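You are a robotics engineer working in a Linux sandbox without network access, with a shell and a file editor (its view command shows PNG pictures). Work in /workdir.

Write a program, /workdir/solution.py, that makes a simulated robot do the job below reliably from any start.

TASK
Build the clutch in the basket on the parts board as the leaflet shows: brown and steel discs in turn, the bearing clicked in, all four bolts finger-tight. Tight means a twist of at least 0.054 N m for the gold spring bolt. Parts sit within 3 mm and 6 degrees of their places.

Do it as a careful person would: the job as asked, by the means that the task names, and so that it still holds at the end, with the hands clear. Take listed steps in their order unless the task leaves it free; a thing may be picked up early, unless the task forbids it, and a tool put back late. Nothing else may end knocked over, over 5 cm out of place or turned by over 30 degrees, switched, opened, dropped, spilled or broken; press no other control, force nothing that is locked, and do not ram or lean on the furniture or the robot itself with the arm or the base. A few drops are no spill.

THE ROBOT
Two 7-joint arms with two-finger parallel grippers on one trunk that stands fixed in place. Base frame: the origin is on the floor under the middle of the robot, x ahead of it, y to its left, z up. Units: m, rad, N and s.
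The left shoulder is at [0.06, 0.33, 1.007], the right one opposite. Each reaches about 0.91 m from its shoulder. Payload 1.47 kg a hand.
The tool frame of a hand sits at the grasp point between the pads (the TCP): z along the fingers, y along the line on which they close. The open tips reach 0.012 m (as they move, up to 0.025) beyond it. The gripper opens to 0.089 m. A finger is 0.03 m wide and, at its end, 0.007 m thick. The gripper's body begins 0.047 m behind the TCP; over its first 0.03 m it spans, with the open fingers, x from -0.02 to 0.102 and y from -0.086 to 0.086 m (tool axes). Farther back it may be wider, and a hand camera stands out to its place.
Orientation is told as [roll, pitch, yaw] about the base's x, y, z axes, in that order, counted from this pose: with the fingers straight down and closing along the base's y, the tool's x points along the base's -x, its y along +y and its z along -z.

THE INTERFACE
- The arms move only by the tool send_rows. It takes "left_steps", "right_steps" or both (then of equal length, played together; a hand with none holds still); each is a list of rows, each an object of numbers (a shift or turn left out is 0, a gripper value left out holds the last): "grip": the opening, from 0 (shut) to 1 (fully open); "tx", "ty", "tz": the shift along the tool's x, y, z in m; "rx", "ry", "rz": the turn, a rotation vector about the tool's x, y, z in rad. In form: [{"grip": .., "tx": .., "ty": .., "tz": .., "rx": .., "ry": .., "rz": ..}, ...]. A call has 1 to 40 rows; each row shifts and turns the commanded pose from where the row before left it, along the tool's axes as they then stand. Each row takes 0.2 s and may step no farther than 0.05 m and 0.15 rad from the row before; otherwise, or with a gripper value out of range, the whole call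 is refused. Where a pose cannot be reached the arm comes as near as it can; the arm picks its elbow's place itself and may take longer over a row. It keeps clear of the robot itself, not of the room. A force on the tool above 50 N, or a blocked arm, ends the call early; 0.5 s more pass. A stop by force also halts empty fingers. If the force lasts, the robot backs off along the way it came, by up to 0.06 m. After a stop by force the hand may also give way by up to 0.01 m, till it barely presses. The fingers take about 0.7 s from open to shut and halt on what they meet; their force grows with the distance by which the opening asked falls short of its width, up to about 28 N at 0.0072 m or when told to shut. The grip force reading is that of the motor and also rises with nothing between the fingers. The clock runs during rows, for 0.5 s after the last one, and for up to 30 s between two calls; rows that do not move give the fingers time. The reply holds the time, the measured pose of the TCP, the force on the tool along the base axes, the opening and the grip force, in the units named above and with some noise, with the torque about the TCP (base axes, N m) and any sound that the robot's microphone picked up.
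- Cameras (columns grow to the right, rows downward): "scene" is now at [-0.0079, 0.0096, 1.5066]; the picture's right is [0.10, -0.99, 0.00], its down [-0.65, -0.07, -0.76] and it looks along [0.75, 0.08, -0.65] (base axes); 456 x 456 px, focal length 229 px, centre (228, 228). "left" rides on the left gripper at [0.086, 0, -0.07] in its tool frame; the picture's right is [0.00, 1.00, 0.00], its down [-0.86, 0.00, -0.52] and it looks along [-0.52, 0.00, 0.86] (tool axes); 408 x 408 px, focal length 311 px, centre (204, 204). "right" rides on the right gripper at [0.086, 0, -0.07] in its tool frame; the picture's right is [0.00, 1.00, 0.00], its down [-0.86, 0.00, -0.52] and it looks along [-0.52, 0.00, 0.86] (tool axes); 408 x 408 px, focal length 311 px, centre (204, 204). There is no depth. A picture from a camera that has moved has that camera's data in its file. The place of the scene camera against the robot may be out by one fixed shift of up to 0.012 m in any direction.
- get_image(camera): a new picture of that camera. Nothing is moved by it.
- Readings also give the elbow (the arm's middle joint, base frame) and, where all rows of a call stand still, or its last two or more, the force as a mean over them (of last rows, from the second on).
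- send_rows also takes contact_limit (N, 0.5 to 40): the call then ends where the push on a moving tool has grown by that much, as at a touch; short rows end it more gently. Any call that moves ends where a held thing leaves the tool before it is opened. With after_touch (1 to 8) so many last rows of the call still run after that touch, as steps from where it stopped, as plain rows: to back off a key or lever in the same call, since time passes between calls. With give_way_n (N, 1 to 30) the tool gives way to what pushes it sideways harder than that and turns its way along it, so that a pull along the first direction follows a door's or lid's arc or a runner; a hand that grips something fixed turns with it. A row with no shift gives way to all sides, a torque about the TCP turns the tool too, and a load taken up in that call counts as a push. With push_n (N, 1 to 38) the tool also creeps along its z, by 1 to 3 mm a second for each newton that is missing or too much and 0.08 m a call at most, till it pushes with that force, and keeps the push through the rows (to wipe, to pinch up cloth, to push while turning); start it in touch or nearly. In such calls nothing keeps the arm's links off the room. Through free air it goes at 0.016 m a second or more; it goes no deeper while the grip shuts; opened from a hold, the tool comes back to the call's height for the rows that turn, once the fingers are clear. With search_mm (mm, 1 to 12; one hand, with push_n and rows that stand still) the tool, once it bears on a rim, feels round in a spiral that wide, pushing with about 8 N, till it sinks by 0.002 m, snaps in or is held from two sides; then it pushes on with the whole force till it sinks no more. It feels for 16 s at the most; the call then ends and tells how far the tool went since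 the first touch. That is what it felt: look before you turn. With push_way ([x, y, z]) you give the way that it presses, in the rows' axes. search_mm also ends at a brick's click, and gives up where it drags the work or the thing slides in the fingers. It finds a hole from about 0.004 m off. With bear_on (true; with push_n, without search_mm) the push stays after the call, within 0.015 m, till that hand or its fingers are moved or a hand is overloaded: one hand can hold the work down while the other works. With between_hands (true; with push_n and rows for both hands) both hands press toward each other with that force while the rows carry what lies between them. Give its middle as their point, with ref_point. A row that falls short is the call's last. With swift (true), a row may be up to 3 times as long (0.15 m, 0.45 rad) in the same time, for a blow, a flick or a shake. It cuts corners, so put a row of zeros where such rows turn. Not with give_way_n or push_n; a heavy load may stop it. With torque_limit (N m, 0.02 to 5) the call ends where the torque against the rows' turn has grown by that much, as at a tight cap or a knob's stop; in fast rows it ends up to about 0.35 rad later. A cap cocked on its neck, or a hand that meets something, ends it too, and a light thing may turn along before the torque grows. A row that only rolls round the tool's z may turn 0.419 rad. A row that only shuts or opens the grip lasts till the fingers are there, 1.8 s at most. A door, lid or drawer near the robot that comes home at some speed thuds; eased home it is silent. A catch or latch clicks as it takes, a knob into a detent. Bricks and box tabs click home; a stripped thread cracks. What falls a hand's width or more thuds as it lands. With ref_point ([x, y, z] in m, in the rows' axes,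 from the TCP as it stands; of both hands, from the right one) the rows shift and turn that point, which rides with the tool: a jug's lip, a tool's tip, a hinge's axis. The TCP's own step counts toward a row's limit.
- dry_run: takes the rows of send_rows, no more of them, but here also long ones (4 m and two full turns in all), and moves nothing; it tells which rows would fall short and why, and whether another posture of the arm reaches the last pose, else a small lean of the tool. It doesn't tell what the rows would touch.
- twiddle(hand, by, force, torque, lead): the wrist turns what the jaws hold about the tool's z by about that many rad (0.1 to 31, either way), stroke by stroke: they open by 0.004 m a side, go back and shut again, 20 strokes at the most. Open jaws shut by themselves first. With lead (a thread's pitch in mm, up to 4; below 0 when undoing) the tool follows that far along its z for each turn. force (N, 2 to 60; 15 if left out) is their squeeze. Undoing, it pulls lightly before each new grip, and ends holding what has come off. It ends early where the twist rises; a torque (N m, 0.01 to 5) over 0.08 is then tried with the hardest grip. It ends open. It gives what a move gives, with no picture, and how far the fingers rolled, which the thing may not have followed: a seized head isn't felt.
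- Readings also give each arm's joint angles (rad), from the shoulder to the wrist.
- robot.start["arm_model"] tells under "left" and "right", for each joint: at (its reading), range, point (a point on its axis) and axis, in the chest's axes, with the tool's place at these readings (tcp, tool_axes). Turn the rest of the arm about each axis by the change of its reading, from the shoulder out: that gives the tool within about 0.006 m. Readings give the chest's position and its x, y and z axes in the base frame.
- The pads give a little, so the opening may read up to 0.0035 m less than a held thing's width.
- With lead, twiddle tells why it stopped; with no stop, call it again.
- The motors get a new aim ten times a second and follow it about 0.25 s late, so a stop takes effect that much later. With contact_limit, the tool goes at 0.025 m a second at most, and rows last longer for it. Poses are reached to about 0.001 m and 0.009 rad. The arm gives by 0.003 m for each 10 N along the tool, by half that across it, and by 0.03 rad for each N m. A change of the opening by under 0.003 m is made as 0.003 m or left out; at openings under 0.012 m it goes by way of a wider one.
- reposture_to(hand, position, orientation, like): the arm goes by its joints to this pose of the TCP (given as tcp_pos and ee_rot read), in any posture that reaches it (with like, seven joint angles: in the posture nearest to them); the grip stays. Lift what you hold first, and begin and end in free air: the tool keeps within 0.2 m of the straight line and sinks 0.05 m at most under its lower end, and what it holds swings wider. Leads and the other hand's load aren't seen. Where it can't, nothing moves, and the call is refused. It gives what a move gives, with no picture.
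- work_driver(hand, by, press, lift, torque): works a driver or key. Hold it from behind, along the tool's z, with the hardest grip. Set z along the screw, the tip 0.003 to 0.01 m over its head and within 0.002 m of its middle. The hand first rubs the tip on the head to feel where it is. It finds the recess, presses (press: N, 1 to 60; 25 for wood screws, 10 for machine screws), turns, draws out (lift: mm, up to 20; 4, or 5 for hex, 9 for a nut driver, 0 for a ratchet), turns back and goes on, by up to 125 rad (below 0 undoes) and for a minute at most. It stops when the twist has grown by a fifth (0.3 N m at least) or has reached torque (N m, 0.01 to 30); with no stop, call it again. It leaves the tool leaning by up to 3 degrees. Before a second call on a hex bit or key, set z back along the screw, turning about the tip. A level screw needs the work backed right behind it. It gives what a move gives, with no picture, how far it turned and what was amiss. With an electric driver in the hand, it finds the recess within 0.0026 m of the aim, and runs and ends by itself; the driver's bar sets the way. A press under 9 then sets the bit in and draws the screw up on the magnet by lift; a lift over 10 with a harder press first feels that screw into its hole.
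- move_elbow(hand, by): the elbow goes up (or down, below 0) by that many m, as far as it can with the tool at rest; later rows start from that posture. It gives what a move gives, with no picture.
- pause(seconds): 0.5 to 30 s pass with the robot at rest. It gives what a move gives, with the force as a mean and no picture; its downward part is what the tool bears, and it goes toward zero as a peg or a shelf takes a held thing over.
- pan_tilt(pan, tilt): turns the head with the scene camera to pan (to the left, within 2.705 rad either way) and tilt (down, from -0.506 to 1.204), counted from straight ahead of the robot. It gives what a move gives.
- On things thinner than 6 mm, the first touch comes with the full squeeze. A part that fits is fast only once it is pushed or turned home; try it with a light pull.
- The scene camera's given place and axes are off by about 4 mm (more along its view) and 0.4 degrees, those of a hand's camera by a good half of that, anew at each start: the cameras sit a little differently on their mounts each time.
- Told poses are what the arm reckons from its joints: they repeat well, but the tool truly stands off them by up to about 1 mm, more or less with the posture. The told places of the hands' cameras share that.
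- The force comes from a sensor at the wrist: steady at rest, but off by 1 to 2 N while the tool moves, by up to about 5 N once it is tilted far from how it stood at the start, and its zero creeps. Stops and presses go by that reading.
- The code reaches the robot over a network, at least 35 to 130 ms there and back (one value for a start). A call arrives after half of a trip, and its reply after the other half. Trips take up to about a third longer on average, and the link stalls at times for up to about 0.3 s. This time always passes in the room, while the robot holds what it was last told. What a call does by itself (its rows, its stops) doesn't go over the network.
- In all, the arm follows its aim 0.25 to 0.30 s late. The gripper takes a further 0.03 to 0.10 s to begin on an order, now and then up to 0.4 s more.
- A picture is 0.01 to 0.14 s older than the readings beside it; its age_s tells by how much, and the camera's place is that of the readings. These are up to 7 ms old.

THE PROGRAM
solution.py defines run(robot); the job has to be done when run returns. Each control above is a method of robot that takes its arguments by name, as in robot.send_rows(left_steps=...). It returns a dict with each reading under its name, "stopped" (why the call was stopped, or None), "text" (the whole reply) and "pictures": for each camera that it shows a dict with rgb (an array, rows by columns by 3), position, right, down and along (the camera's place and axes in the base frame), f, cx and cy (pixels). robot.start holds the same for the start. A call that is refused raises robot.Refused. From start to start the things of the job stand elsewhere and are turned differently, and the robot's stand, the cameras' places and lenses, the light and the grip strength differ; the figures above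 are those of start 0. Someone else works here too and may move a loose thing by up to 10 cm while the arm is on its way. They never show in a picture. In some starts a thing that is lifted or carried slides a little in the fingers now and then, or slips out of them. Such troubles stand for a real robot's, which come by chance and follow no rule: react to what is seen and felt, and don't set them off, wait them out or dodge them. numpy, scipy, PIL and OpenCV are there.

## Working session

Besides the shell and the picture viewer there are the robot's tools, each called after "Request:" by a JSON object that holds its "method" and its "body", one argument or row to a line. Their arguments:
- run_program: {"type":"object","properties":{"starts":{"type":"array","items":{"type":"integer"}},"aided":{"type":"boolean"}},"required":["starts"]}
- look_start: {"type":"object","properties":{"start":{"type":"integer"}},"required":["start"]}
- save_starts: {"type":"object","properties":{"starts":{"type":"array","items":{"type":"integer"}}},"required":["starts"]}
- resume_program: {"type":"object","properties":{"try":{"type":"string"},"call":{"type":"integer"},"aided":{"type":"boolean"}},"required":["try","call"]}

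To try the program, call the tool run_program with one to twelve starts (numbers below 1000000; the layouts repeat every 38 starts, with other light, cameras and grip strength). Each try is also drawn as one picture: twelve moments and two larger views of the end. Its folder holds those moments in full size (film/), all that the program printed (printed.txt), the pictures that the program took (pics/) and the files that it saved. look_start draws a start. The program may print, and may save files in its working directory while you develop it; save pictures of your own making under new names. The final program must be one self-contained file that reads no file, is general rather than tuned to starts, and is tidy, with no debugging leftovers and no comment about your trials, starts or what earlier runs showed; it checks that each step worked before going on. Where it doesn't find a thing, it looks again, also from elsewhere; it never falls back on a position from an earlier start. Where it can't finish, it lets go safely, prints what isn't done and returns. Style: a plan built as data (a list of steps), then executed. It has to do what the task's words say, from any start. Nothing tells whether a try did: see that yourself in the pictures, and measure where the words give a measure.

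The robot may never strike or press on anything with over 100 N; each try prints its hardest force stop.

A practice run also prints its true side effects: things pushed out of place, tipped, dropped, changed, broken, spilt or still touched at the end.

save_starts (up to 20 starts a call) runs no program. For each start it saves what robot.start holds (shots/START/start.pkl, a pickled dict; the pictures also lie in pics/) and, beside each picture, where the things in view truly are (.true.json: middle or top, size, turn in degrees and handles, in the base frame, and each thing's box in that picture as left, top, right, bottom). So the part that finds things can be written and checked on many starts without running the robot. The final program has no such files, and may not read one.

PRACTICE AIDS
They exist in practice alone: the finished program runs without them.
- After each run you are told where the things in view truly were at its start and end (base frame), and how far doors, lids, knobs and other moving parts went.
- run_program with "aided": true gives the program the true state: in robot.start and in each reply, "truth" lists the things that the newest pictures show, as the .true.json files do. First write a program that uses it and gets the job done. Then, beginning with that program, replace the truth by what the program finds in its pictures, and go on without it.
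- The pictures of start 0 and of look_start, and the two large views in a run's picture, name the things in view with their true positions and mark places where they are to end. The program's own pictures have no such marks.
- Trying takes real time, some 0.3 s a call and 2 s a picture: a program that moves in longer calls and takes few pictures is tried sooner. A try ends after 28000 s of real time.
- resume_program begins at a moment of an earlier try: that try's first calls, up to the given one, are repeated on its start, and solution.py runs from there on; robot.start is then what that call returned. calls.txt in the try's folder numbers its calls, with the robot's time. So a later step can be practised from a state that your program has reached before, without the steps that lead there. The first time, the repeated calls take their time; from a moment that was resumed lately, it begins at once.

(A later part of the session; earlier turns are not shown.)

```bash
cd /workdir && cat src/e_edges.py src/f_parts.py
```

```text
# --------------------------------------------------------------------------- fitting edges
# An outline is an array of short strokes: a point, the direction of the edge through it, and
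# whether the left side, seen from above, is the brighter (1), the darker (-1) or either (0).

def arc(radius, z, polarity, centre=(0, 0, 0), start=0.0, sweep=2 * np.pi, spacing=2.5 * MM):
    count = max(int(radius * sweep / spacing), 12 if sweep > 6 else 2)
    angles = start + sweep * (np.arange(count) + 0.5) / count
    return np.column_stack([heading(angles) * radius + centre + z * Z, heading(angles + np.pi / 2), [polarity] * count])


def polygon(corners, polarity, spacing=5 * MM):
    sides = np.roll(corners, -1, 0) - corners
    ends = np.cumsum(norm(sides))
    runs = np.arange(spacing / 2, ends[-1], spacing)
    side = np.searchsorted(ends, runs)
    ways = unit(sides[side])
    return np.column_stack([np.array(corners)[side] + sides[side] - ways * (ends[side] - runs)[:, None], ways, [polarity] * len(runs)])


def rectangle(xs, ys, z, polarity, spacing=5 * MM):
    return polygon([(xs[i], ys[j], z) for i, j in ((0, 0), (1, 0), (1, 1), (0, 1))], polarity, spacing)


def placed(outline, where):
    return np.column_stack([carry(where, outline[:, :3]), outline[:, 3:6] @ where[:3, :3].T, outline[:, 6]])


def wall_top(angle):
    """The top face of the piece of the basket's wall that follows the slot at this angle."""
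    edge = np.arcsin(SLOT_HALF / WALL_INSIDE) + DEG
    sides = [arc(radius, WALL_TOP, polarity, start=angle + edge, sweep=45 * DEG - 2 * edge)
             for radius, polarity in ((WALL_OUTSIDE, 1), (WALL_INSIDE, -1))]
    ends = [[*(radius * heading(slot) + side * SLOT_HALF * heading(slot + np.pi / 2) + WALL_TOP * Z), *heading(slot), side]
            for slot, side in ((angle, 1), (angle + 45 * DEG, -1)) for radius in (56.7 * MM, 58.3 * MM)]
    return np.vstack(sides + ends)


MAT_OUTLINE = rectangle((-MAT_HALF, MAT_HALF), (-MAT_HALF, MAT_HALF), 0, -1)
BASKET_OUTLINE = np.vstack([wall_top(angle) for angle in np.arange(8) * 45 * DEG]
                           + [arc(radius, POST_TOP, polarity, post) for post in POSTS
                              for radius, polarity in ((POST_HOLE, -1), (POST_RADIUS, 1))])
PLATE_OUTLINE = np.vstack([arc(PLATE.radius, PLATE_FACE + MM, 0, spacing=4 * MM), arc(BOSS_RADIUS, PLATE.length, 1, spacing=1.5 * MM),
                           arc(BEARING.radius, PLATE.length, -1, spacing=1.5 * MM)]
                          + [arc(CUP_RADIUS, PLATE_FACE, -1, post, spacing=1.5 * MM) for post in POSTS])


def disc_outline(kind, face):
    """The edges of a disc's face at this height; a brown disc's tabs lie along and across its axes."""
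    rings = [arc(DISC_OUTSIDE, face, 0), arc(DISC_INSIDE, face, 0)]
    tab = rectangle((DISC_OUTSIDE + MM, kind.radius), (-TAB_HALF, TAB_HALF), face, 0, 1.5 * MM)
    tab = tab[tab[:, 0] > DISC_OUTSIDE + 1.5 * MM]
    return np.vstack(rings + [placed(tab, spin(Z, angle)) for angle in np.arange(8) * 45 * DEG if kind is BROWN])


class Sighting:
    """The strokes of an outline that one picture can show.

    Edges are sought in the picture's brightness, or in the given layers: the first of these has
    to step as the strokes' polarity says, the others may step either way.
    """

    def __init__(self, shot, outline, where, room, layers=None):
        points = carry(where, outline[:, :3])
        sight = points[:, None] + unit(shot.eye - points)[:, None] * np.arange(2, 90, 2)[:, None] * MM
        clear = room.gap(sight).min(1) > -0.7 * MM if room else True
        self.shot, self.outline = shot, outline[shot.shows(shot.project(points)) & clear]
        self.layers = shot.layers[..., :1] if layers is None else layers

    def strokes(self, where, camera=None):
        """The strokes' pixels, and the normals that point to their left sides."""
        points = carry(where, self.outline[:, :3])
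        pixels = self.shot.project(points, camera)
        ahead = self.shot.project(points + MM * self.outline[:, 3:6] @ where[..., :3, :3].swapaxes(-1, -2), camera)
        return pixels, unit(ahead - pixels + 1e-9)[..., ::-1] * (1, -1)

    def steps(self, pixels, normals):
        """How strong an edge of the right sort lies at each of these pixels."""
        step = self.shot.sample(self.layers, pixels + 0.8 * normals) - self.shot.sample(self.layers, pixels - 0.8 * normals)
        first = np.where(self.outline[:, 6], step[..., 0] * self.outline[:, 6], np.abs(step[..., 0]))
        return np.maximum(0, first + norm(step[..., 1:]))

    def merit(self, pixels, normals):
        return np.sqrt(np.minimum(self.steps(pixels, normals), 0.6)).sum(-1)

    def match(self, where, camera, reach):
        """For each stroke the nearby edge: its pixel, its normal and a weight."""
        pixels, normals = self.strokes(where, camera)
        offsets = np.arange(-reach - 0.5, reach + 0.6, 0.5)[:, None]
        steps = self.steps(pixels + offsets[..., None] * normals, normals)
        peaks = (steps[1:-1] >= steps[:-2]) & (steps[1:-1] > steps[2:])
        best = (peaks * np.sqrt(steps[1:-1]) * np.exp(-0.7 * (offsets[1:-1] / reach) ** 2)).argmax(0)
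        before, peak, after = np.take_along_axis(steps, best + np.arange(3)[:, None], 0)
        offset = offsets[1 + best, 0] + 0.25 * (before - after) / np.minimum(before + after - 2 * peak, -1e-6)
        weight = peaks.any(0) * np.clip(peak / 0.1 - 0.2, 0, 1)
        return pixels + np.clip(offset, -reach, reach)[:, None] * normals, normals, weight


def sightings_of(shots, outline, where, room):
    return [Sighting(shot, outline, where, room) for shot in shots]


def nudge(change):
    """A small change of pose: shifts in mm, then turns in degrees."""
    return pose(change[:3] * MM) @ spin(change[3:] * DEG)


def scan(sightings, where, span, swing=0.0, cell=1.0 * MM, lever=50 * MM):
    """The pose, within a shift of span and a turn of swing, whose outline lies on the most edges."""
    shifts = np.array([shift(x, y) for x in ticks(span, cell) for y in ticks(span, cell)])
    best = 0.0, where
    for angle in ticks(swing, cell / lever):
        poses = where @ shifts @ spin(Z, angle)
        score = sum((sighting.merit(*sighting.strokes(poses)) for sighting in sightings), np.zeros(1))
        if score.max() > best[0]:
            best = score.max(), poses[score.argmax()]
    return best[1]


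def fit_edges(sightings, where, play, reaches=(3, 2, 1.5), mount_play=(0,) * 6):
    """Moves a thing till its outline lies on the pictures' edges.

    play tells how far each of the pose's six freedoms may be off (mm and degrees); mount_play
    tells the same of the camera on its mount. Returns the pose, the share of the strokes that
    lie on an edge, and the change of the mount.
    """
    plays = np.array([*play, *mount_play], float)
    freedoms = np.eye(12)[plays > 0]
    stiffness = 4 / plays[plays > 0] ** 2

    def unpack(values):
        return where @ nudge((values @ freedoms)[:6]), nudge((values @ freedoms)[6:])

    def misses(values):
        thing, mount = unpack(values)
        return np.concatenate([((s.shot.project(carry(thing, s.outline[:, :3]), s.shot.camera @ mount) - pixels) * normals).sum(1)
                               for s, (pixels, normals, _) in zip(sightings, matches)])

    values = np.zeros(len(freedoms))
    if sum(len(sighting.outline) for sighting in sightings) < 10:
        return where, 0.0, np.eye(4)
    for reach in reaches:
        thing, mount = unpack(values)
        matches = [sighting.match(thing, sighting.shot.camera @ mount, reach) for sighting in sightings]
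        weights, miss = np.concatenate([weight for _, _, weight in matches]), misses(values)
        slopes = np.array([(misses(values + step) - miss) / 0.01 for step in 0.01 * np.eye(len(values))]).T
        change = np.zeros(len(values))
        for tolerance in np.geomspace(0.9, 0.35, 5) * reach:
            weighted = slopes.T * weights / (1 + ((miss + slopes @ change) / tolerance) ** 2) ** 2
            change = -np.linalg.solve(weighted @ slopes + np.diag(stiffness), weighted @ miss + stiffness * values)
        values = values + change
    thing, mount = unpack(values)
    return thing, float(np.mean((np.abs(misses(values)) < 0.8) & (weights > 0.2))), mount


# --------------------------------------------------------------------------- finding parts by colour and shape

def colour_map(shot, kind):
    """How much each pixel has the colour of this kind of part, from 0 to 1."""
    warm, cool, green = shot.hues()
    if kind is SPRING:
        return ramp(warm, 0.15, 0.5) * ramp(cool, -0.2, -0.1)
    if kind is SEAL:
        return ramp(cool, 0.38, 0.62) * ramp(warm, -0.15, -0.25)
    if kind is BEARING:
        return np.maximum(ramp(cool, 0.28, 0.4) * ramp(warm, 0.1, 0.0), colour_map(shot, PLATE))
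    if kind is BROWN:
        return ramp(warm, 0.03, 0.13) * ramp(cool, 0.02, -0.08)
    around = np.float32(cv2.medianBlur(np.uint8(np.minimum(green, 255)), 71))
    if kind is BOLT:
        yellow = ramp(cool + 1.2 * np.clip(warm, -0.12, 0.15), -0.08, -0.24) * ramp(warm, -0.24, -0.18)
        glare = ramp(green / around, 1.25, 1.5) * ramp(green, 170, 210) * ramp(cool, 0.17, 0.08)
        return np.maximum(yellow, glare) * ramp(green, 18, 30)
    if kind is PIN:
        dark = ramp(green / around, 0.8, 0.3)
        neutral = ramp(warm, -0.27, -0.18) * ramp(warm, 0.3, 0.15) * ramp(cool + 0.13 * dark, 0.08, 0.19)
        return neutral * ramp(green / around, 1.7, 1.4)
    return ramp(np.hypot(warm + 0.13, cool - 0.23), 0.17, 0.09) * ramp(green, 45, 65)


def solid_map(shot, kind):
    """The colour map with its specks taken out and its gaps and holes filled."""
    colour = colour_map(shot, kind) * shot.free
    brush = cv2.getStructuringElement(cv2.MORPH_ELLIPSE, (5, 5))
    if kind in (SPRING, SEAL):
        colour = cv2.morphologyEx(colour, cv2.MORPH_CLOSE, brush, iterations=2)
    filled = np.zeros(colour.shape, np.uint8)
    for outline in cv2.findContours(np.uint8(colour > 0.5), cv2.RETR_EXTERNAL, cv2.CHAIN_APPROX_NONE)[0]:
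        if len(outline) < 330 or kind is PLATE:
            cv2.drawContours(filled, [outline], 0, 1, -1)
    return cv2.morphologyEx(np.maximum(colour, cv2.erode(filled, brush[1:4, 1:4])), cv2.MORPH_OPEN, brush)


def silhouette(shot, shape, where):
    """Strokes, in the part's frame, round the outline that a shape shows in a picture."""
    pixels = shot.project(carry(where, shape.reshape(-1, 3))).reshape(len(shape), -1, 2)
    hulls = [cv2.convexHull(np.float32(rims), clockwise=True, returnPoints=False)[:, 0] for rims in pixels]
    strokes = np.vstack([polygon(rims[hull], 1, 0.8 * MM) for rims, hull in zip(shape, hulls)])
    spots, bare = shot.project(carry(where, strokes[:, :3])), True
    for rims, hull in zip(pixels, hulls):
        normals = unit(np.roll(rims[hull], -1, 0) - rims[hull] + 1e-12)[:, ::-1] * (-1, 1)
        bare = bare & ((spots @ normals.T - (rims[hull] * normals).sum(1)).max(1) > -0.1)
    return strokes[bare]


def meeting_point(shots, pixels, near):
    """The point nearest to the rays through these pixels, drawn a little toward a guess."""
    across = [np.eye(3) - np.outer(ray, ray) for ray in (shot.ray(pixel) for shot, pixel in zip(shots, pixels))]
    pull = np.diag([0, 0, 0.01])
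    return np.linalg.solve(sum(across) + pull, sum(a @ shot.eye for a, shot in zip(across, shots)) + pull @ near)


def along_axis(middle, axis, kind):
    """The pose, with a level y axis, of a part with this middle and axis."""
    return aligned(middle - unit(axis) * kind.length / 2, axis, np.cross(Z - 1e-6 * X, axis))


class Patch:
    """The colour of one kind of part in one picture."""

    def __init__(self, shot, kind):
        self.shot, self.kind, self.shape, self.solid = shot, kind, kind.rims(32), solid_map(shot, kind)
        trust = {BOLT: 0.4, PIN: 0.25, BEARING: 0.4}.get(kind, 1.0)  # in the colour, as against plain edges
        self.layers = np.dstack([trust * 0.6 * cv2.GaussianBlur(self.solid, None, 1.0), (1 - trust) * shot.layers])

    def in_view(self, where):
        return self.kind is not SEAL or unit(self.shot.eye - where[:3, 3]) @ where[:3, 2] > 0.3

    def sighting(self, where, room):
        return Sighting(self.shot, silhouette(self.shot, self.shape, where), where, room, self.layers)

    def overlap(self, where):
        """The share that the part's silhouette and its colour have in common."""
        drawn = np.zeros(self.solid.shape, np.uint8)
        for rims in self.shot.project(carry(where, self.shape)):
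            cv2.fillConvexPoly(drawn, cv2.convexHull(np.int32(np.round(rims.clip(-999, 999)))), 1)
        near = cv2.dilate(drawn, np.ones((11, 11))) * self.shot.free
        return (self.solid * drawn * near).sum() / ((np.maximum(self.solid, drawn) * near).sum() + 1)


class Study:
    """Close pictures of one small part, for working out how it lies."""

    def __init__(self, kind, shots, room):
        self.kind, self.shots, self.room = kind, shots, room
        self.patches = [Patch(shot, kind) for shot in shots] + [Patch(shot, SEAL) for shot in shots if kind is BEARING]

    def sightings(self, where):
        return [patch.sighting(where, self.room) for patch in self.patches if patch.in_view(where)]

    def overlap(self, where):
        return np.array([patch.overlap(where) for patch in self.patches if patch.in_view(where)])

    def settle(self, where, reach):
        """Shifts a pose so that its silhouette fits best in each picture; also gives a score."""
        offsets = np.array(list(itertools.product(range(-reach, reach + 1), repeat=2)))[:, None]
        middle, score, spots = Part(self.kind, where).middle, 0.0, []
        for shot in self.shots:
            sightings = [patch.sighting(where, None) for patch in self.patches if patch.shot is shot and patch.in_view(where)]
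            merits = np.mean([sighting.merit(pixels + offsets, normals) / max(len(pixels), 20)
                              for sighting in sightings for pixels, normals in [sighting.strokes(where)]], 0)
            spots.append(shot.project(middle) + offsets[merits.argmax(), 0])
            score += merits.max()
        return score, moved(where, meeting_point(self.shots, spots, middle) - middle)

    def refine(self, where, play):
        for reaches in (3, 2), (2, 1.5):
            where = fit_edges(self.sightings(where), where, play, reaches)[0]
        return where

    def score(self, where):
        """How well a pose agrees with the edges, the colour and with resting on something."""
        edges = np.mean([s.merit(*s.strokes(where)) / max(len(s.outline), 20) for s in self.sightings(where)])
        rims = carry(where, self.kind.rims().reshape(-1, 3))
        sunk, afloat = -self.room.gap(rims, -3).min(), self.room.gap(rims, 3).min()
        return edges + 0.15 * self.overlap(where).mean() - 0.02 * np.clip(max(sunk, afloat) / MM - 1, 0, 4)

    def any_pose(self, middle):
        """The pose of the part, however it lies; the pictures have to be from different sides."""
        fits = []
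        for tilt in np.arange(0, 91 if self.kind in (SPRING, BEARING) else 181, 30) * DEG:
            azimuths = np.linspace(0, 2 * np.pi, round(1 + 14 * np.sin(tilt)), endpoint=False)
            guesses = [self.settle(along_axis(middle, Z * np.cos(tilt) + heading(azimuth) * np.sin(tilt), self.kind), 8)
                       for azimuth in azimuths]
            for _, where in sorted(guesses, key=lambda guess: -guess[0])[:2]:
                where = self.refine(where, (4, 4, 4, 20, 20, 0))
                fits.append((self.score(where), where))
            if len(azimuths) == 1:
                where = self.refine(guesses[0][1], (4, 4, 4, 0, 0, 0))
                fits.append((self.score(where) + 0.015, where))
        return self.at_rest(max(fits, key=lambda fit: fit[0])[1])

    def at_rest(self, where):
        """A pose set straight, where it nearly stands or lies and there is nothing to lean on."""
        tilt, middle = tilt_of(where), Part(self.kind, where).middle
        straight = np.round(tilt / (90 * DEG)) * 90 * DEG
        lying = 0 < straight < np.pi
        if abs(tilt - straight) > (13 if lying else 16) * DEG or (lying and self.kind in (BOLT, BEARING)):
            return where
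        axis = Z * np.cos(straight) + unit(where[:3, 2] * (1, 1, 0) + 1e-9 * X) * np.sin(straight)
        rested = self.room.resting(self.kind, along_axis(middle, axis, self.kind))
        rims = carry(rested, self.kind.rims().reshape(-1, 3))
        upper = rims[rims[:, 2] > rims[:, 2].min() + 5 * MM]
        if abs(Part(self.kind, rested).middle - middle)[2] > 5 * MM or (self.kind is BOLT and self.room.gap(upper, 2).min() < 3.5 * MM):
            return where
        return self.refine(rested, (0.4, 3, 3, 5, 0, 0) if lying else (3, 3, 0.4, 0, 0, 0))

    def agrees(self, where):
        return self.overlap(where).min() > 0.4 and self.score(where) > 0.3


def patches_of(shot, kind, room):
    """Where a picture shows a patch of this kind's colour and size: points and their likelihoods."""
    solid = solid_map(shot, kind)
    _, labels, stats, centres = cv2.connectedComponentsWithStats(np.uint8(solid > 0.5))
    blue = colour_map(shot, SEAL)
    foreign = 1.0 - shot.free + (kind is PIN) * (blue + colour_map(shot, SPRING))
    for label in np.flatnonzero(stats[1:, 4] > 15) + 1:
        sight = shot.eye + shot.ray(centres[label]) * np.arange(0.05, 0.6, 0.002)[:, None]
        point = sight[np.argmax(room.gap(sight) < 0.5 * kind.length)]
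        excess = np.log(stats[label, 4] * (norm(point - shot.eye) / shot.focal / MM) ** 2 / kind.patch)
        patch = np.uint8(labels == label)
        _, sides, _ = cv2.minAreaRect(cv2.findNonZero(patch))
        near, around = (cv2.dilate(patch, np.ones((size, size))) > 0 for size in (7, 17))
        fit = np.exp(-2 * excess ** 2) * solid[patch > 0].mean() * ramp(foreign[near].mean(), 0.07, 0.02)
        fit *= ramp(stats[label, 4] / np.prod(np.add(sides, 1)), 0.3, 0.65) * ramp(min(sides) / max(sides), 0.15, 0.45)
        if kind is BEARING:
            fit *= ramp(blue[patch > 0].mean(), -0.05, 0.1)
        if kind is PIN:
            fit *= ramp(shot.layers[around & ~near, 0].mean() - shot.layers[patch > 0, 0].mean(), -0.1, 0.25)
        yield point, fit


def spot_parts(shots, kind, bench):
    """The places, likeliest first, at which the pictures agree on a part of this kind."""
    room = Bench(bench.board, bench.leaflet).heights()
    patches = [(point, fit) for shot in shots for point, fit in patches_of(shot, kind, room) if fit > 0.1 and bench.is_open(point)]
    spots = []
    while patches:
        lead = max(patches, key=lambda patch: patch[1])[0]
        points, fits = zip(*[patch for patch in patches if norm(patch[0] - lead) < kind.radius + 8 * MM])
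        patches = [patch for patch in patches if norm(patch[0] - lead) >= kind.radius + 8 * MM]
        middle = np.average(points, 0, fits)
        witnesses = sum(shot.shows(shot.project(middle + circle(kind.radius + 3 * MM))).all() for shot in shots)
        spots.append((sum(fits) / (max(witnesses, len(fits)) + 0.3), middle))
    return sorted(spots, key=lambda spot: -spot[0])
```

```bash
cd /workdir && cat src/g_grips.py src/h_eyes.py
```

```text
# --------------------------------------------------------------------------- choosing grips

STEEPEST_HAND = 62 * DEG
HOVER = shift(z=-55 * MM)  # from a gripping pose back to where the camera has the part in view
LET_GO = 4.5 * MM  # by how much the fingers open in the basket
RESTAGE_COST = 4.0


@dataclass(frozen=True, eq=False)
class Grip:
    tool: np.ndarray  # the tool's pose in the part's frame
    width: float
    lean: float  # of the tool against the part's axis
    cost: float


def grips_of(kind):
    """The ways in which the pads can take a part by one of its handles and touch nothing wider."""
    def covered(points, margin):
        local = carry(inverse(tool), points)
        return (np.abs(local[:, 0]) < PAD_HALF + margin) & (local[:, 2] < tip_reach(2 * radius) + margin)

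    grips, most = [], {PLATE: 30, BEARING: 45, SPRING: 90}.get(kind, 165)
    for low, high, radius in kind.body[list(kind.handles)]:
        middle = (low + high) / 2
        bites = [(middle, 0.0), (middle, 2 * MM), (middle, 4 * MM)] if high - low < 0.02 else [(high - 6 * MM, 3 * MM), (middle, 3 * MM)]
        wider = [edge_points(np.array([-1, 1]) * np.sqrt(r ** 2 - radius ** 2), (0, 0), (a, b), MM) for a, b, r in kind.body if r > radius]
        for lean, (height, depth), offset in itertools.product(ticks(most, 15) * DEG, bites, (0, -7, 7, -11, 11)):
            tool = shift(z=height) @ spin(Y, lean) @ pose(axes=HAND_DOWN) @ shift(offset * MM, 0, depth - tip_reach(2 * radius))
            contact = covered(np.linspace(low, high, 20)[:, None] * Z, -0.6 * MM).mean() * (high - low)
            if contact >= min(2.9 * MM, 0.85 * (high - low)) and not any(covered(points, 1.2 * MM).any() for points in wider):
                grips.append(Grip(tool, 2 * radius, lean, 1.5 * ramp(contact, 7 * MM, 2 * MM) + 0.5 * (offset / 11) ** 2))
    return grips


def symmetries_of(kind):
    """The turns that leave a part as it is."""
    rolls = [spin(Z, angle * DEG) for angle in range(0, 360, 90 if kind is PLATE else 15)]
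    flip = shift(z=kind.length) @ spin(Y, np.pi)
    return np.array(rolls + [flip @ roll for roll in rolls if kind is SPRING])


def nearest_alike(where, like, kind):
    """The same placing of a part as where, turned as nearly as it can be like another pose."""
    if kind is PLATE:
        return min(where @ symmetries_of(kind), key=lambda turned: norm(rotation_vector(inverse(like) @ turned)))
    axis = where[:3, 2] * np.sign(where[:3, 2] @ like[:3, 2])
    return aligned(Part(kind, where).middle - axis * kind.length / 2, axis, like[:3, 1])


@dataclass
class Reach:
    """For each arm and grip, the best tool pose at which a part has a certain pose, and its cost."""
    where: np.ndarray
    costs: np.ndarray
    tools: np.ndarray


@dataclass
class Move:
    arm: Arm
    grip: Grip
    start: np.ndarray  # the part's pose as it is taken
    end: np.ndarray  # and as it is let go
    settled: np.ndarray  # where it then comes to lie; None if that is its goal
    cost: float


class Planner:
    """Finds the arm, the grip and, if need be, a stop on the table that bring a part to a goal."""

    def __init__(self, arms, bench, part):
        self.arms, self.bench, self.part, self.kind = arms, bench, part, part.kind
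        self.room = bench.heights(without=part)
        self.grips = grips_of(part.kind)
        self.quality = np.array([grip.cost for grip in self.grips])
        self.leans = np.array([grip.lean for grip in self.grips])

    def reach(self, where, slack=0.0, opening=None):
        """Rates all grips on the part at a pose, or at up to slack above it."""
        kind, room = self.kind, self.room
        turned = where @ symmetries_of(kind)
        if tilt_of(where) > 25 * DEG and tilt_of(where) < 155 * DEG:
            turned = turned[np.abs(turned[:, 2, 1]) < 0.3]
        tools = turned[None] @ np.array([grip.tool for grip in self.grips])[:, None]
        steepness = np.pi - tilt_of(tools)
        costs = np.where(steepness < STEEPEST_HAND, 1.5 * (steepness / STEEPEST_HAND) ** 2, np.inf)
        widths = np.array([grip.width for grip in self.grips])
        for width in set(widths):
            which = np.nonzero(np.isfinite(costs) & (widths == width)[:, None])
            spread = width + opening if opening else kind.opening
            gaps = room.finger_gap(tools[which], spread, 0)
            raised = np.maximum(0, 0.8 * MM - gaps)
            tools[which] = moved(tools[which], np.minimum(raised, slack)[:, None] * Z)
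            costs[which] += np.where(raised > slack, np.inf, 1.5 * raised / (slack + MM))
            which = np.nonzero(np.isfinite(costs) & (widths == width)[:, None])
            points = carry(tools[which], finger_points(spread))
            costs[which] += sum(0.7 * ramp(room.gap(points, berth).min(-1), 2 * MM, -MM) for berth in (2, 4))

        families = sorted(set(self.leans))
        family = np.searchsorted(families, self.leans)
        totals = np.full((len(self.arms), len(families), len(turned)), np.inf)
        best = np.array([np.where((family == f)[:, None], costs, np.inf).argmin(0) for f in range(len(families))])
        f, r = np.nonzero(np.isfinite(costs[best, np.arange(len(turned))]) & (family[best] == np.arange(len(families))[:, None]))
        if len(f):
            samples = tools[best[f, r], r]
            gaps = np.minimum(room.gap(carry(samples, body_points(kind.opening)), 8).min(1),
                              room.hand_gap(samples @ HOVER, kind.opening, 3))
            for a, arm in enumerate(self.arms):
                totals[a, f, r] = arm.chain.solve(samples, room)[1] + np.where(gaps < 6 * MM, np.inf, ramp(gaps, 20 * MM, 6 * MM))
        costs = costs + totals[:, family]
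        return Reach(where, costs.min(2), tools[np.arange(len(self.grips)), costs.argmin(2)])

    def stops(self):
        """Ways to let the part go on a free spot, each rated as it then lies and as it is let go."""
        kind, stops = self.kind, []
        for spot, azimuth in itertools.product(self.bench.free_spots(kind, self.room), np.arange(0, 360, 60)):
            def lying(tilt):
                axis = Z * np.cos(tilt * DEG) + heading(yaw_of(self.bench.board) + azimuth * DEG) * np.sin(tilt * DEG)
                return self.room.resting(kind, along_axis(spot, axis, kind))

            for rest, releases in kind.rests:
                if rest or not azimuth:
                    settled = self.reach(lying(rest))
                stops += [(settled, self.reach(lying(tilt), 3 * MM), abs(tilt - rest) / 12) for tilt in releases if tilt or not azimuth]
        return stops

    def next_move(self, goal, slack):
        """The next move of the part on its way to a goal, or to up to slack above it."""
        pick, fit = self.reach(self.part.pose), self.reach(goal, slack, LET_GO)
        options = [(fit.costs + (self.leans / (25 * DEG)) ** 2, fit, None)]
        if (pick.costs + self.quality + options[0][0]).min() > RESTAGE_COST + 1.5:
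            for _ in range(3):
                to_go = np.min([costs for costs, _, _ in options], 0) + self.quality
                options[1:] = [(release.costs + risk + RESTAGE_COST + (settled.costs + to_go).min(), release, settled.where)
                               for settled, release, risk in self.stops]
        totals = np.array([costs for costs, _, _ in options]) + pick.costs + self.quality
        for index in np.argsort(totals, axis=None)[:200]:
            option, a, g = np.unravel_index(index, totals.shape)
            arm, (_, release, settled) = self.arms[a], options[option]
            tools = np.array([pick.tools[a, g], release.tools[a, g]])
            if np.isfinite(totals[option, a, g]) and np.isfinite(arm.chain.solve(np.vstack([tools, tools @ HOVER]), self.room)[1]).all():
                return Move(arm, self.grips[g], *(tools @ inverse(self.grips[g].tool)), settled, totals[option, a, g])
        raise Setback(f"no grip takes the {self.kind.name} from where it lies")


# --------------------------------------------------------------------------- looking round

SMALL_PARTS = {PLATE: 1, BEARING: 1, SPRING: 4, BOLT: 4, PIN: 1}
SURVEY = [(-0.08, -0.33), (0.11, -0.33), (0.11, -0.13), (-0.08, -0.13), (-0.10, 0.06), (0.11, 0.06)]


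class Worker:
    """The robot with what it knows of the bench: finds things and measures them."""

    def __init__(self, robot):
        self.robot, self.readings = robot, dict(robot.start)
        self.bench = Bench(level(0.6, 0.1, MAT_HEIGHT))
        self.both = [Arm(robot, side, self.readings, self.bench) for side in ("left", "right")]
        self.arms = []  # those whose cameras are calibrated
        self.active = None

    def use(self, arm):
        """Makes room for one arm to work."""
        if arm is not self.active:
            for other in self.both:
                if other is not arm:
                    other.park()
            self.active = arm
        return arm

    def easiest(self, rate, arms=None):
        """Of the arms, the one for which rate(arm) gives the least cost: arm, tool pose, posture."""
        rated = [(*rate(arm), arm) for arm in arms or self.arms]
        cost, tool, angles, arm = min(rated, key=lambda option: option[0] + 1.5 * (option[3] is not self.active))
        if np.isinf(cost):
            raise Setback("no arm reaches where it is needed")
        return self.use(arm), tool, angles

    def look(self, target, distance, elevation, unlike=(), arms=None):
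        """Takes a picture of a point, from another side than the given pictures."""
        eyes = [shot.eye for shot in unlike]
        arm, tool, angles = self.easiest(lambda arm: arm.view_of(target, distance, elevation * DEG, eyes), arms)
        arm.travel(tool, angles, FULL_OPENING)
        return arm.shoot()

    def find_board(self):
        """Finds the board roughly with the scene camera, turning the head if it must."""
        for pan, tilt in (None, None), (0.2, 0.8), (0.7, 0.8), (-0.4, 0.8):
            if pan is not None:
                self.robot.pan_tilt(pan=pan, tilt=tilt)
            shot = Shot(self.robot.get_image(camera="scene")["pictures"]["scene"])
            board, match = match_pattern([shot], woodiness, board_pattern, np.array([0.6, 0.1, MAT_HEIGHT]), 0.6,
                                         ticks(75 * DEG, 5 * DEG), 8 * MM)
            if match > 0.5:
                return self.bench.set_board(board)
        raise Setback("the parts board isn't in sight")

    def calibrate(self, arm):
        """Finds how a hand's camera sits on its mount, by rolling the wrist over the basket."""
        bench = self.bench
        target = bench.basket[:3, 3] + 0.04 * Z
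        outward, tilts = unit((target - arm.chain.shoulder) * (1, 1, 0)), np.arange(0, 50, 5)[:, None] * DEG
        tools = [aligned(target - 0.09 * way, way, np.cross(outward, Z)) for way in outward * np.sin(tilts) - Z * np.cos(tilts)]
        cost, tool, angles = arm.best_of(np.array(tools), 3 * tilts[:, 0])
        if np.isinf(cost):
            return []
        shots, sense = [], np.sign(arm.chain.axes[6] @ arm.chain.tool_axes[:, 2])
        for wrist in np.linspace(2.4, -2.4, 5) * np.copysign(1, arm.angles[6]):
            goal = tool @ spin(Z, sense * (wrist - angles[6]))
            if bench.heights().hand_gap(goal[None], FULL_OPENING, 6)[0] > 12 * MM:
                self.use(arm).travel(goal, np.append(angles[:6], wrist), FULL_OPENING)
                shots.append(arm.shoot())
        if len(shots) < 3:
            return []
        board, _ = match_pattern(shots, woodiness, mat_pattern, bench.board[:3, 3], 0.04, yaw_of(bench.board) + ticks(8 * DEG, DEG), 2 * MM)
        for outline, play, reaches in (MAT_OUTLINE, 10, (10, 5, 3, 2)), (np.vstack([MAT_OUTLINE, BASKET_OUTLINE]), 3, (3, 2, 1.5, 1.5)):
            sightings = sightings_of(shots, outline, board, Bench(board).heights())
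            board, share, change = fit_edges(sightings, board, (play, play, 1, 0.3, 0.3, 2), reaches, (3, 3, 3, 0.4, 0.4, 0.4))
            arm.mount = arm.mount @ change
        if share < 0.55:
            arm.mount = np.eye(4)
            raise Setback(f"the {arm.side} camera doesn't show the basket clearly")
        bench.set_board(level(*board[:3, 3], yaw_of(board)))
        ring = carry(bench.board, np.array([point for point in circle(0.115, BOARD_TOP, 100) if point[1] < 0.1]))
        colours = np.vstack([shot.sample(shot.rgb, shot.project(ring))[shot.shows(shot.project(ring))] for shot in shots]) + 4
        arm.wood = np.median(np.log(colours[:, ::2] / colours[:, 1:2]), 0)
        return shots

    def get_bearings(self, _):
        """Finds board, leaflet and parts, and calibrates the hands' cameras."""
        self.find_board()
        shots = [shot for arm in self.both for shot in self.calibrate(arm)]
        self.arms = [arm for arm in self.both if any(shot.arm is arm for shot in shots)]
        if not self.arms:
            raise Setback("no arm reaches the basket")
        self.find_leaflet(shots)
        self.survey()

    def find_leaflet(self, shots):
        board = self.bench.board
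        leaflet, match = match_pattern(shots, paleness, leaflet_pattern, (board @ shift(0.2, 0, TABLE_TOP))[:3, 3], 0.09,
                                       yaw_of(board) + ticks(24 * DEG, 2 * DEG), 5 * MM)
        if match > 0.6:
            self.bench.leaflet = leaflet

    def survey(self):
        """Looks over the board and round it, and notes where small parts lie."""
        bench, shots = self.bench, []
        for x, y in SURVEY:
            shots.append(self.look((bench.board @ shift(x, y))[:3, 3], 0.28, 70))
        self.find_leaflet(shots)
        bench.loose = [part for part in bench.loose if part.kind not in SMALL_PARTS]
        for kind, count in SMALL_PARTS.items():
            missing = count - sum(part.kind is kind for part in bench.fitted)
            for rank, (likelihood, middle) in enumerate(spot_parts(shots, kind, bench)):
                if missing and (rank < missing or likelihood > 0.2):
                    bench.loose.append(Part(kind, pose(middle - kind.length / 2 * Z)))

    def find(self, kind):
        """A loose part of this kind, with its pose measured from close by."""
        for surveyed in False, True:
            if surveyed:
                self.survey()
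            for part in [part for part in self.bench.loose if part.kind is kind]:
                if self.inspect(part):
                    return part
                self.bench.loose.remove(part)
        raise Setback(f"no {kind.name} is to be seen")

    def inspect(self, part):
        """Works out from two close pictures how a part lies; False if they don't show it."""
        shots = [self.look(part.middle, 0.17, 55)]
        for elevation in 38, 60:
            shots.append(self.look(part.middle, 0.17, elevation, shots, [shots[0].arm]))
            for pair in itertools.combinations(shots, 2):
                where = self.make_out(part, pair) if pair[1] is shots[-1] else None
                if where is not None:
                    part.pose, part.shots = where, list(pair)
                    return True
        return False

    def make_out(self, part, shots):
        room = self.bench.heights(without=part)
        if part.kind is PLATE:
            where = room.resting(PLATE, pose(part.middle))
            where = scan(sightings_of(shots, PLATE_OUTLINE, where, None), where, 12 * MM, 45 * DEG, 1.5 * MM, 27 * MM)
            return self.measure_plate(shots, where)
        study = Study(part.kind, shots, room)
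        where = study.any_pose(part.middle)
        return where if study.agrees(where) else None

    def measure_plate(self, shots, where, play=(3, 3, 2, 1, 1, 5)):
        """The plate's pose, from near the given one; None if the pictures don't show it there."""
        bench = Bench(self.bench.board, self.bench.leaflet)
        bench.basket, bench.loose = self.bench.basket, [Part(PLATE, where)]
        where, share, _ = fit_edges(sightings_of(shots, PLATE_OUTLINE, where, bench.heights()), where, play, (5, 3, 2, 1.5))
        return where if share > 0.35 else None

    def confirm(self, part, shot):
        """Measures a part once more with the picture that the hand takes just before it grips."""
        shots = [other for other in part.shots if other.arm is shot.arm] + [shot]
        if part.kind is PLATE:
            where = self.measure_plate([shot], part.pose)
        else:
            room = self.bench.heights(without=part)
            study = Study(part.kind, shots, room)
            where = study.at_rest(study.refine(study.settle(part.pose, 6)[1], (3, 3, 3, 4, 4, 0)))
            where = where if Study(part.kind, [shot], room).agrees(where) else None
        if where is None:
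            raise Setback(f"the {part.kind.name} is no longer where it was")
        return where

    def measure_basket(self, shot):
        """Measures the basket as the arm of this picture sees it in its present posture."""
        bench, room = self.bench, self.bench.heights()
        where = bench.basket
        for span in 0, 12 * MM:
            sightings = sightings_of([shot], BASKET_OUTLINE, where, room)
            where = scan(sightings, where, span, span / 0.08)
            found, share, _ = fit_edges(sightings, where, (3, 3, 1.5, 0, 0, 2), (5, 3, 2, 1.5))
            if share > 0.45:
                bench.basket = found
                return
        raise Setback("the basket isn't where it was")
```

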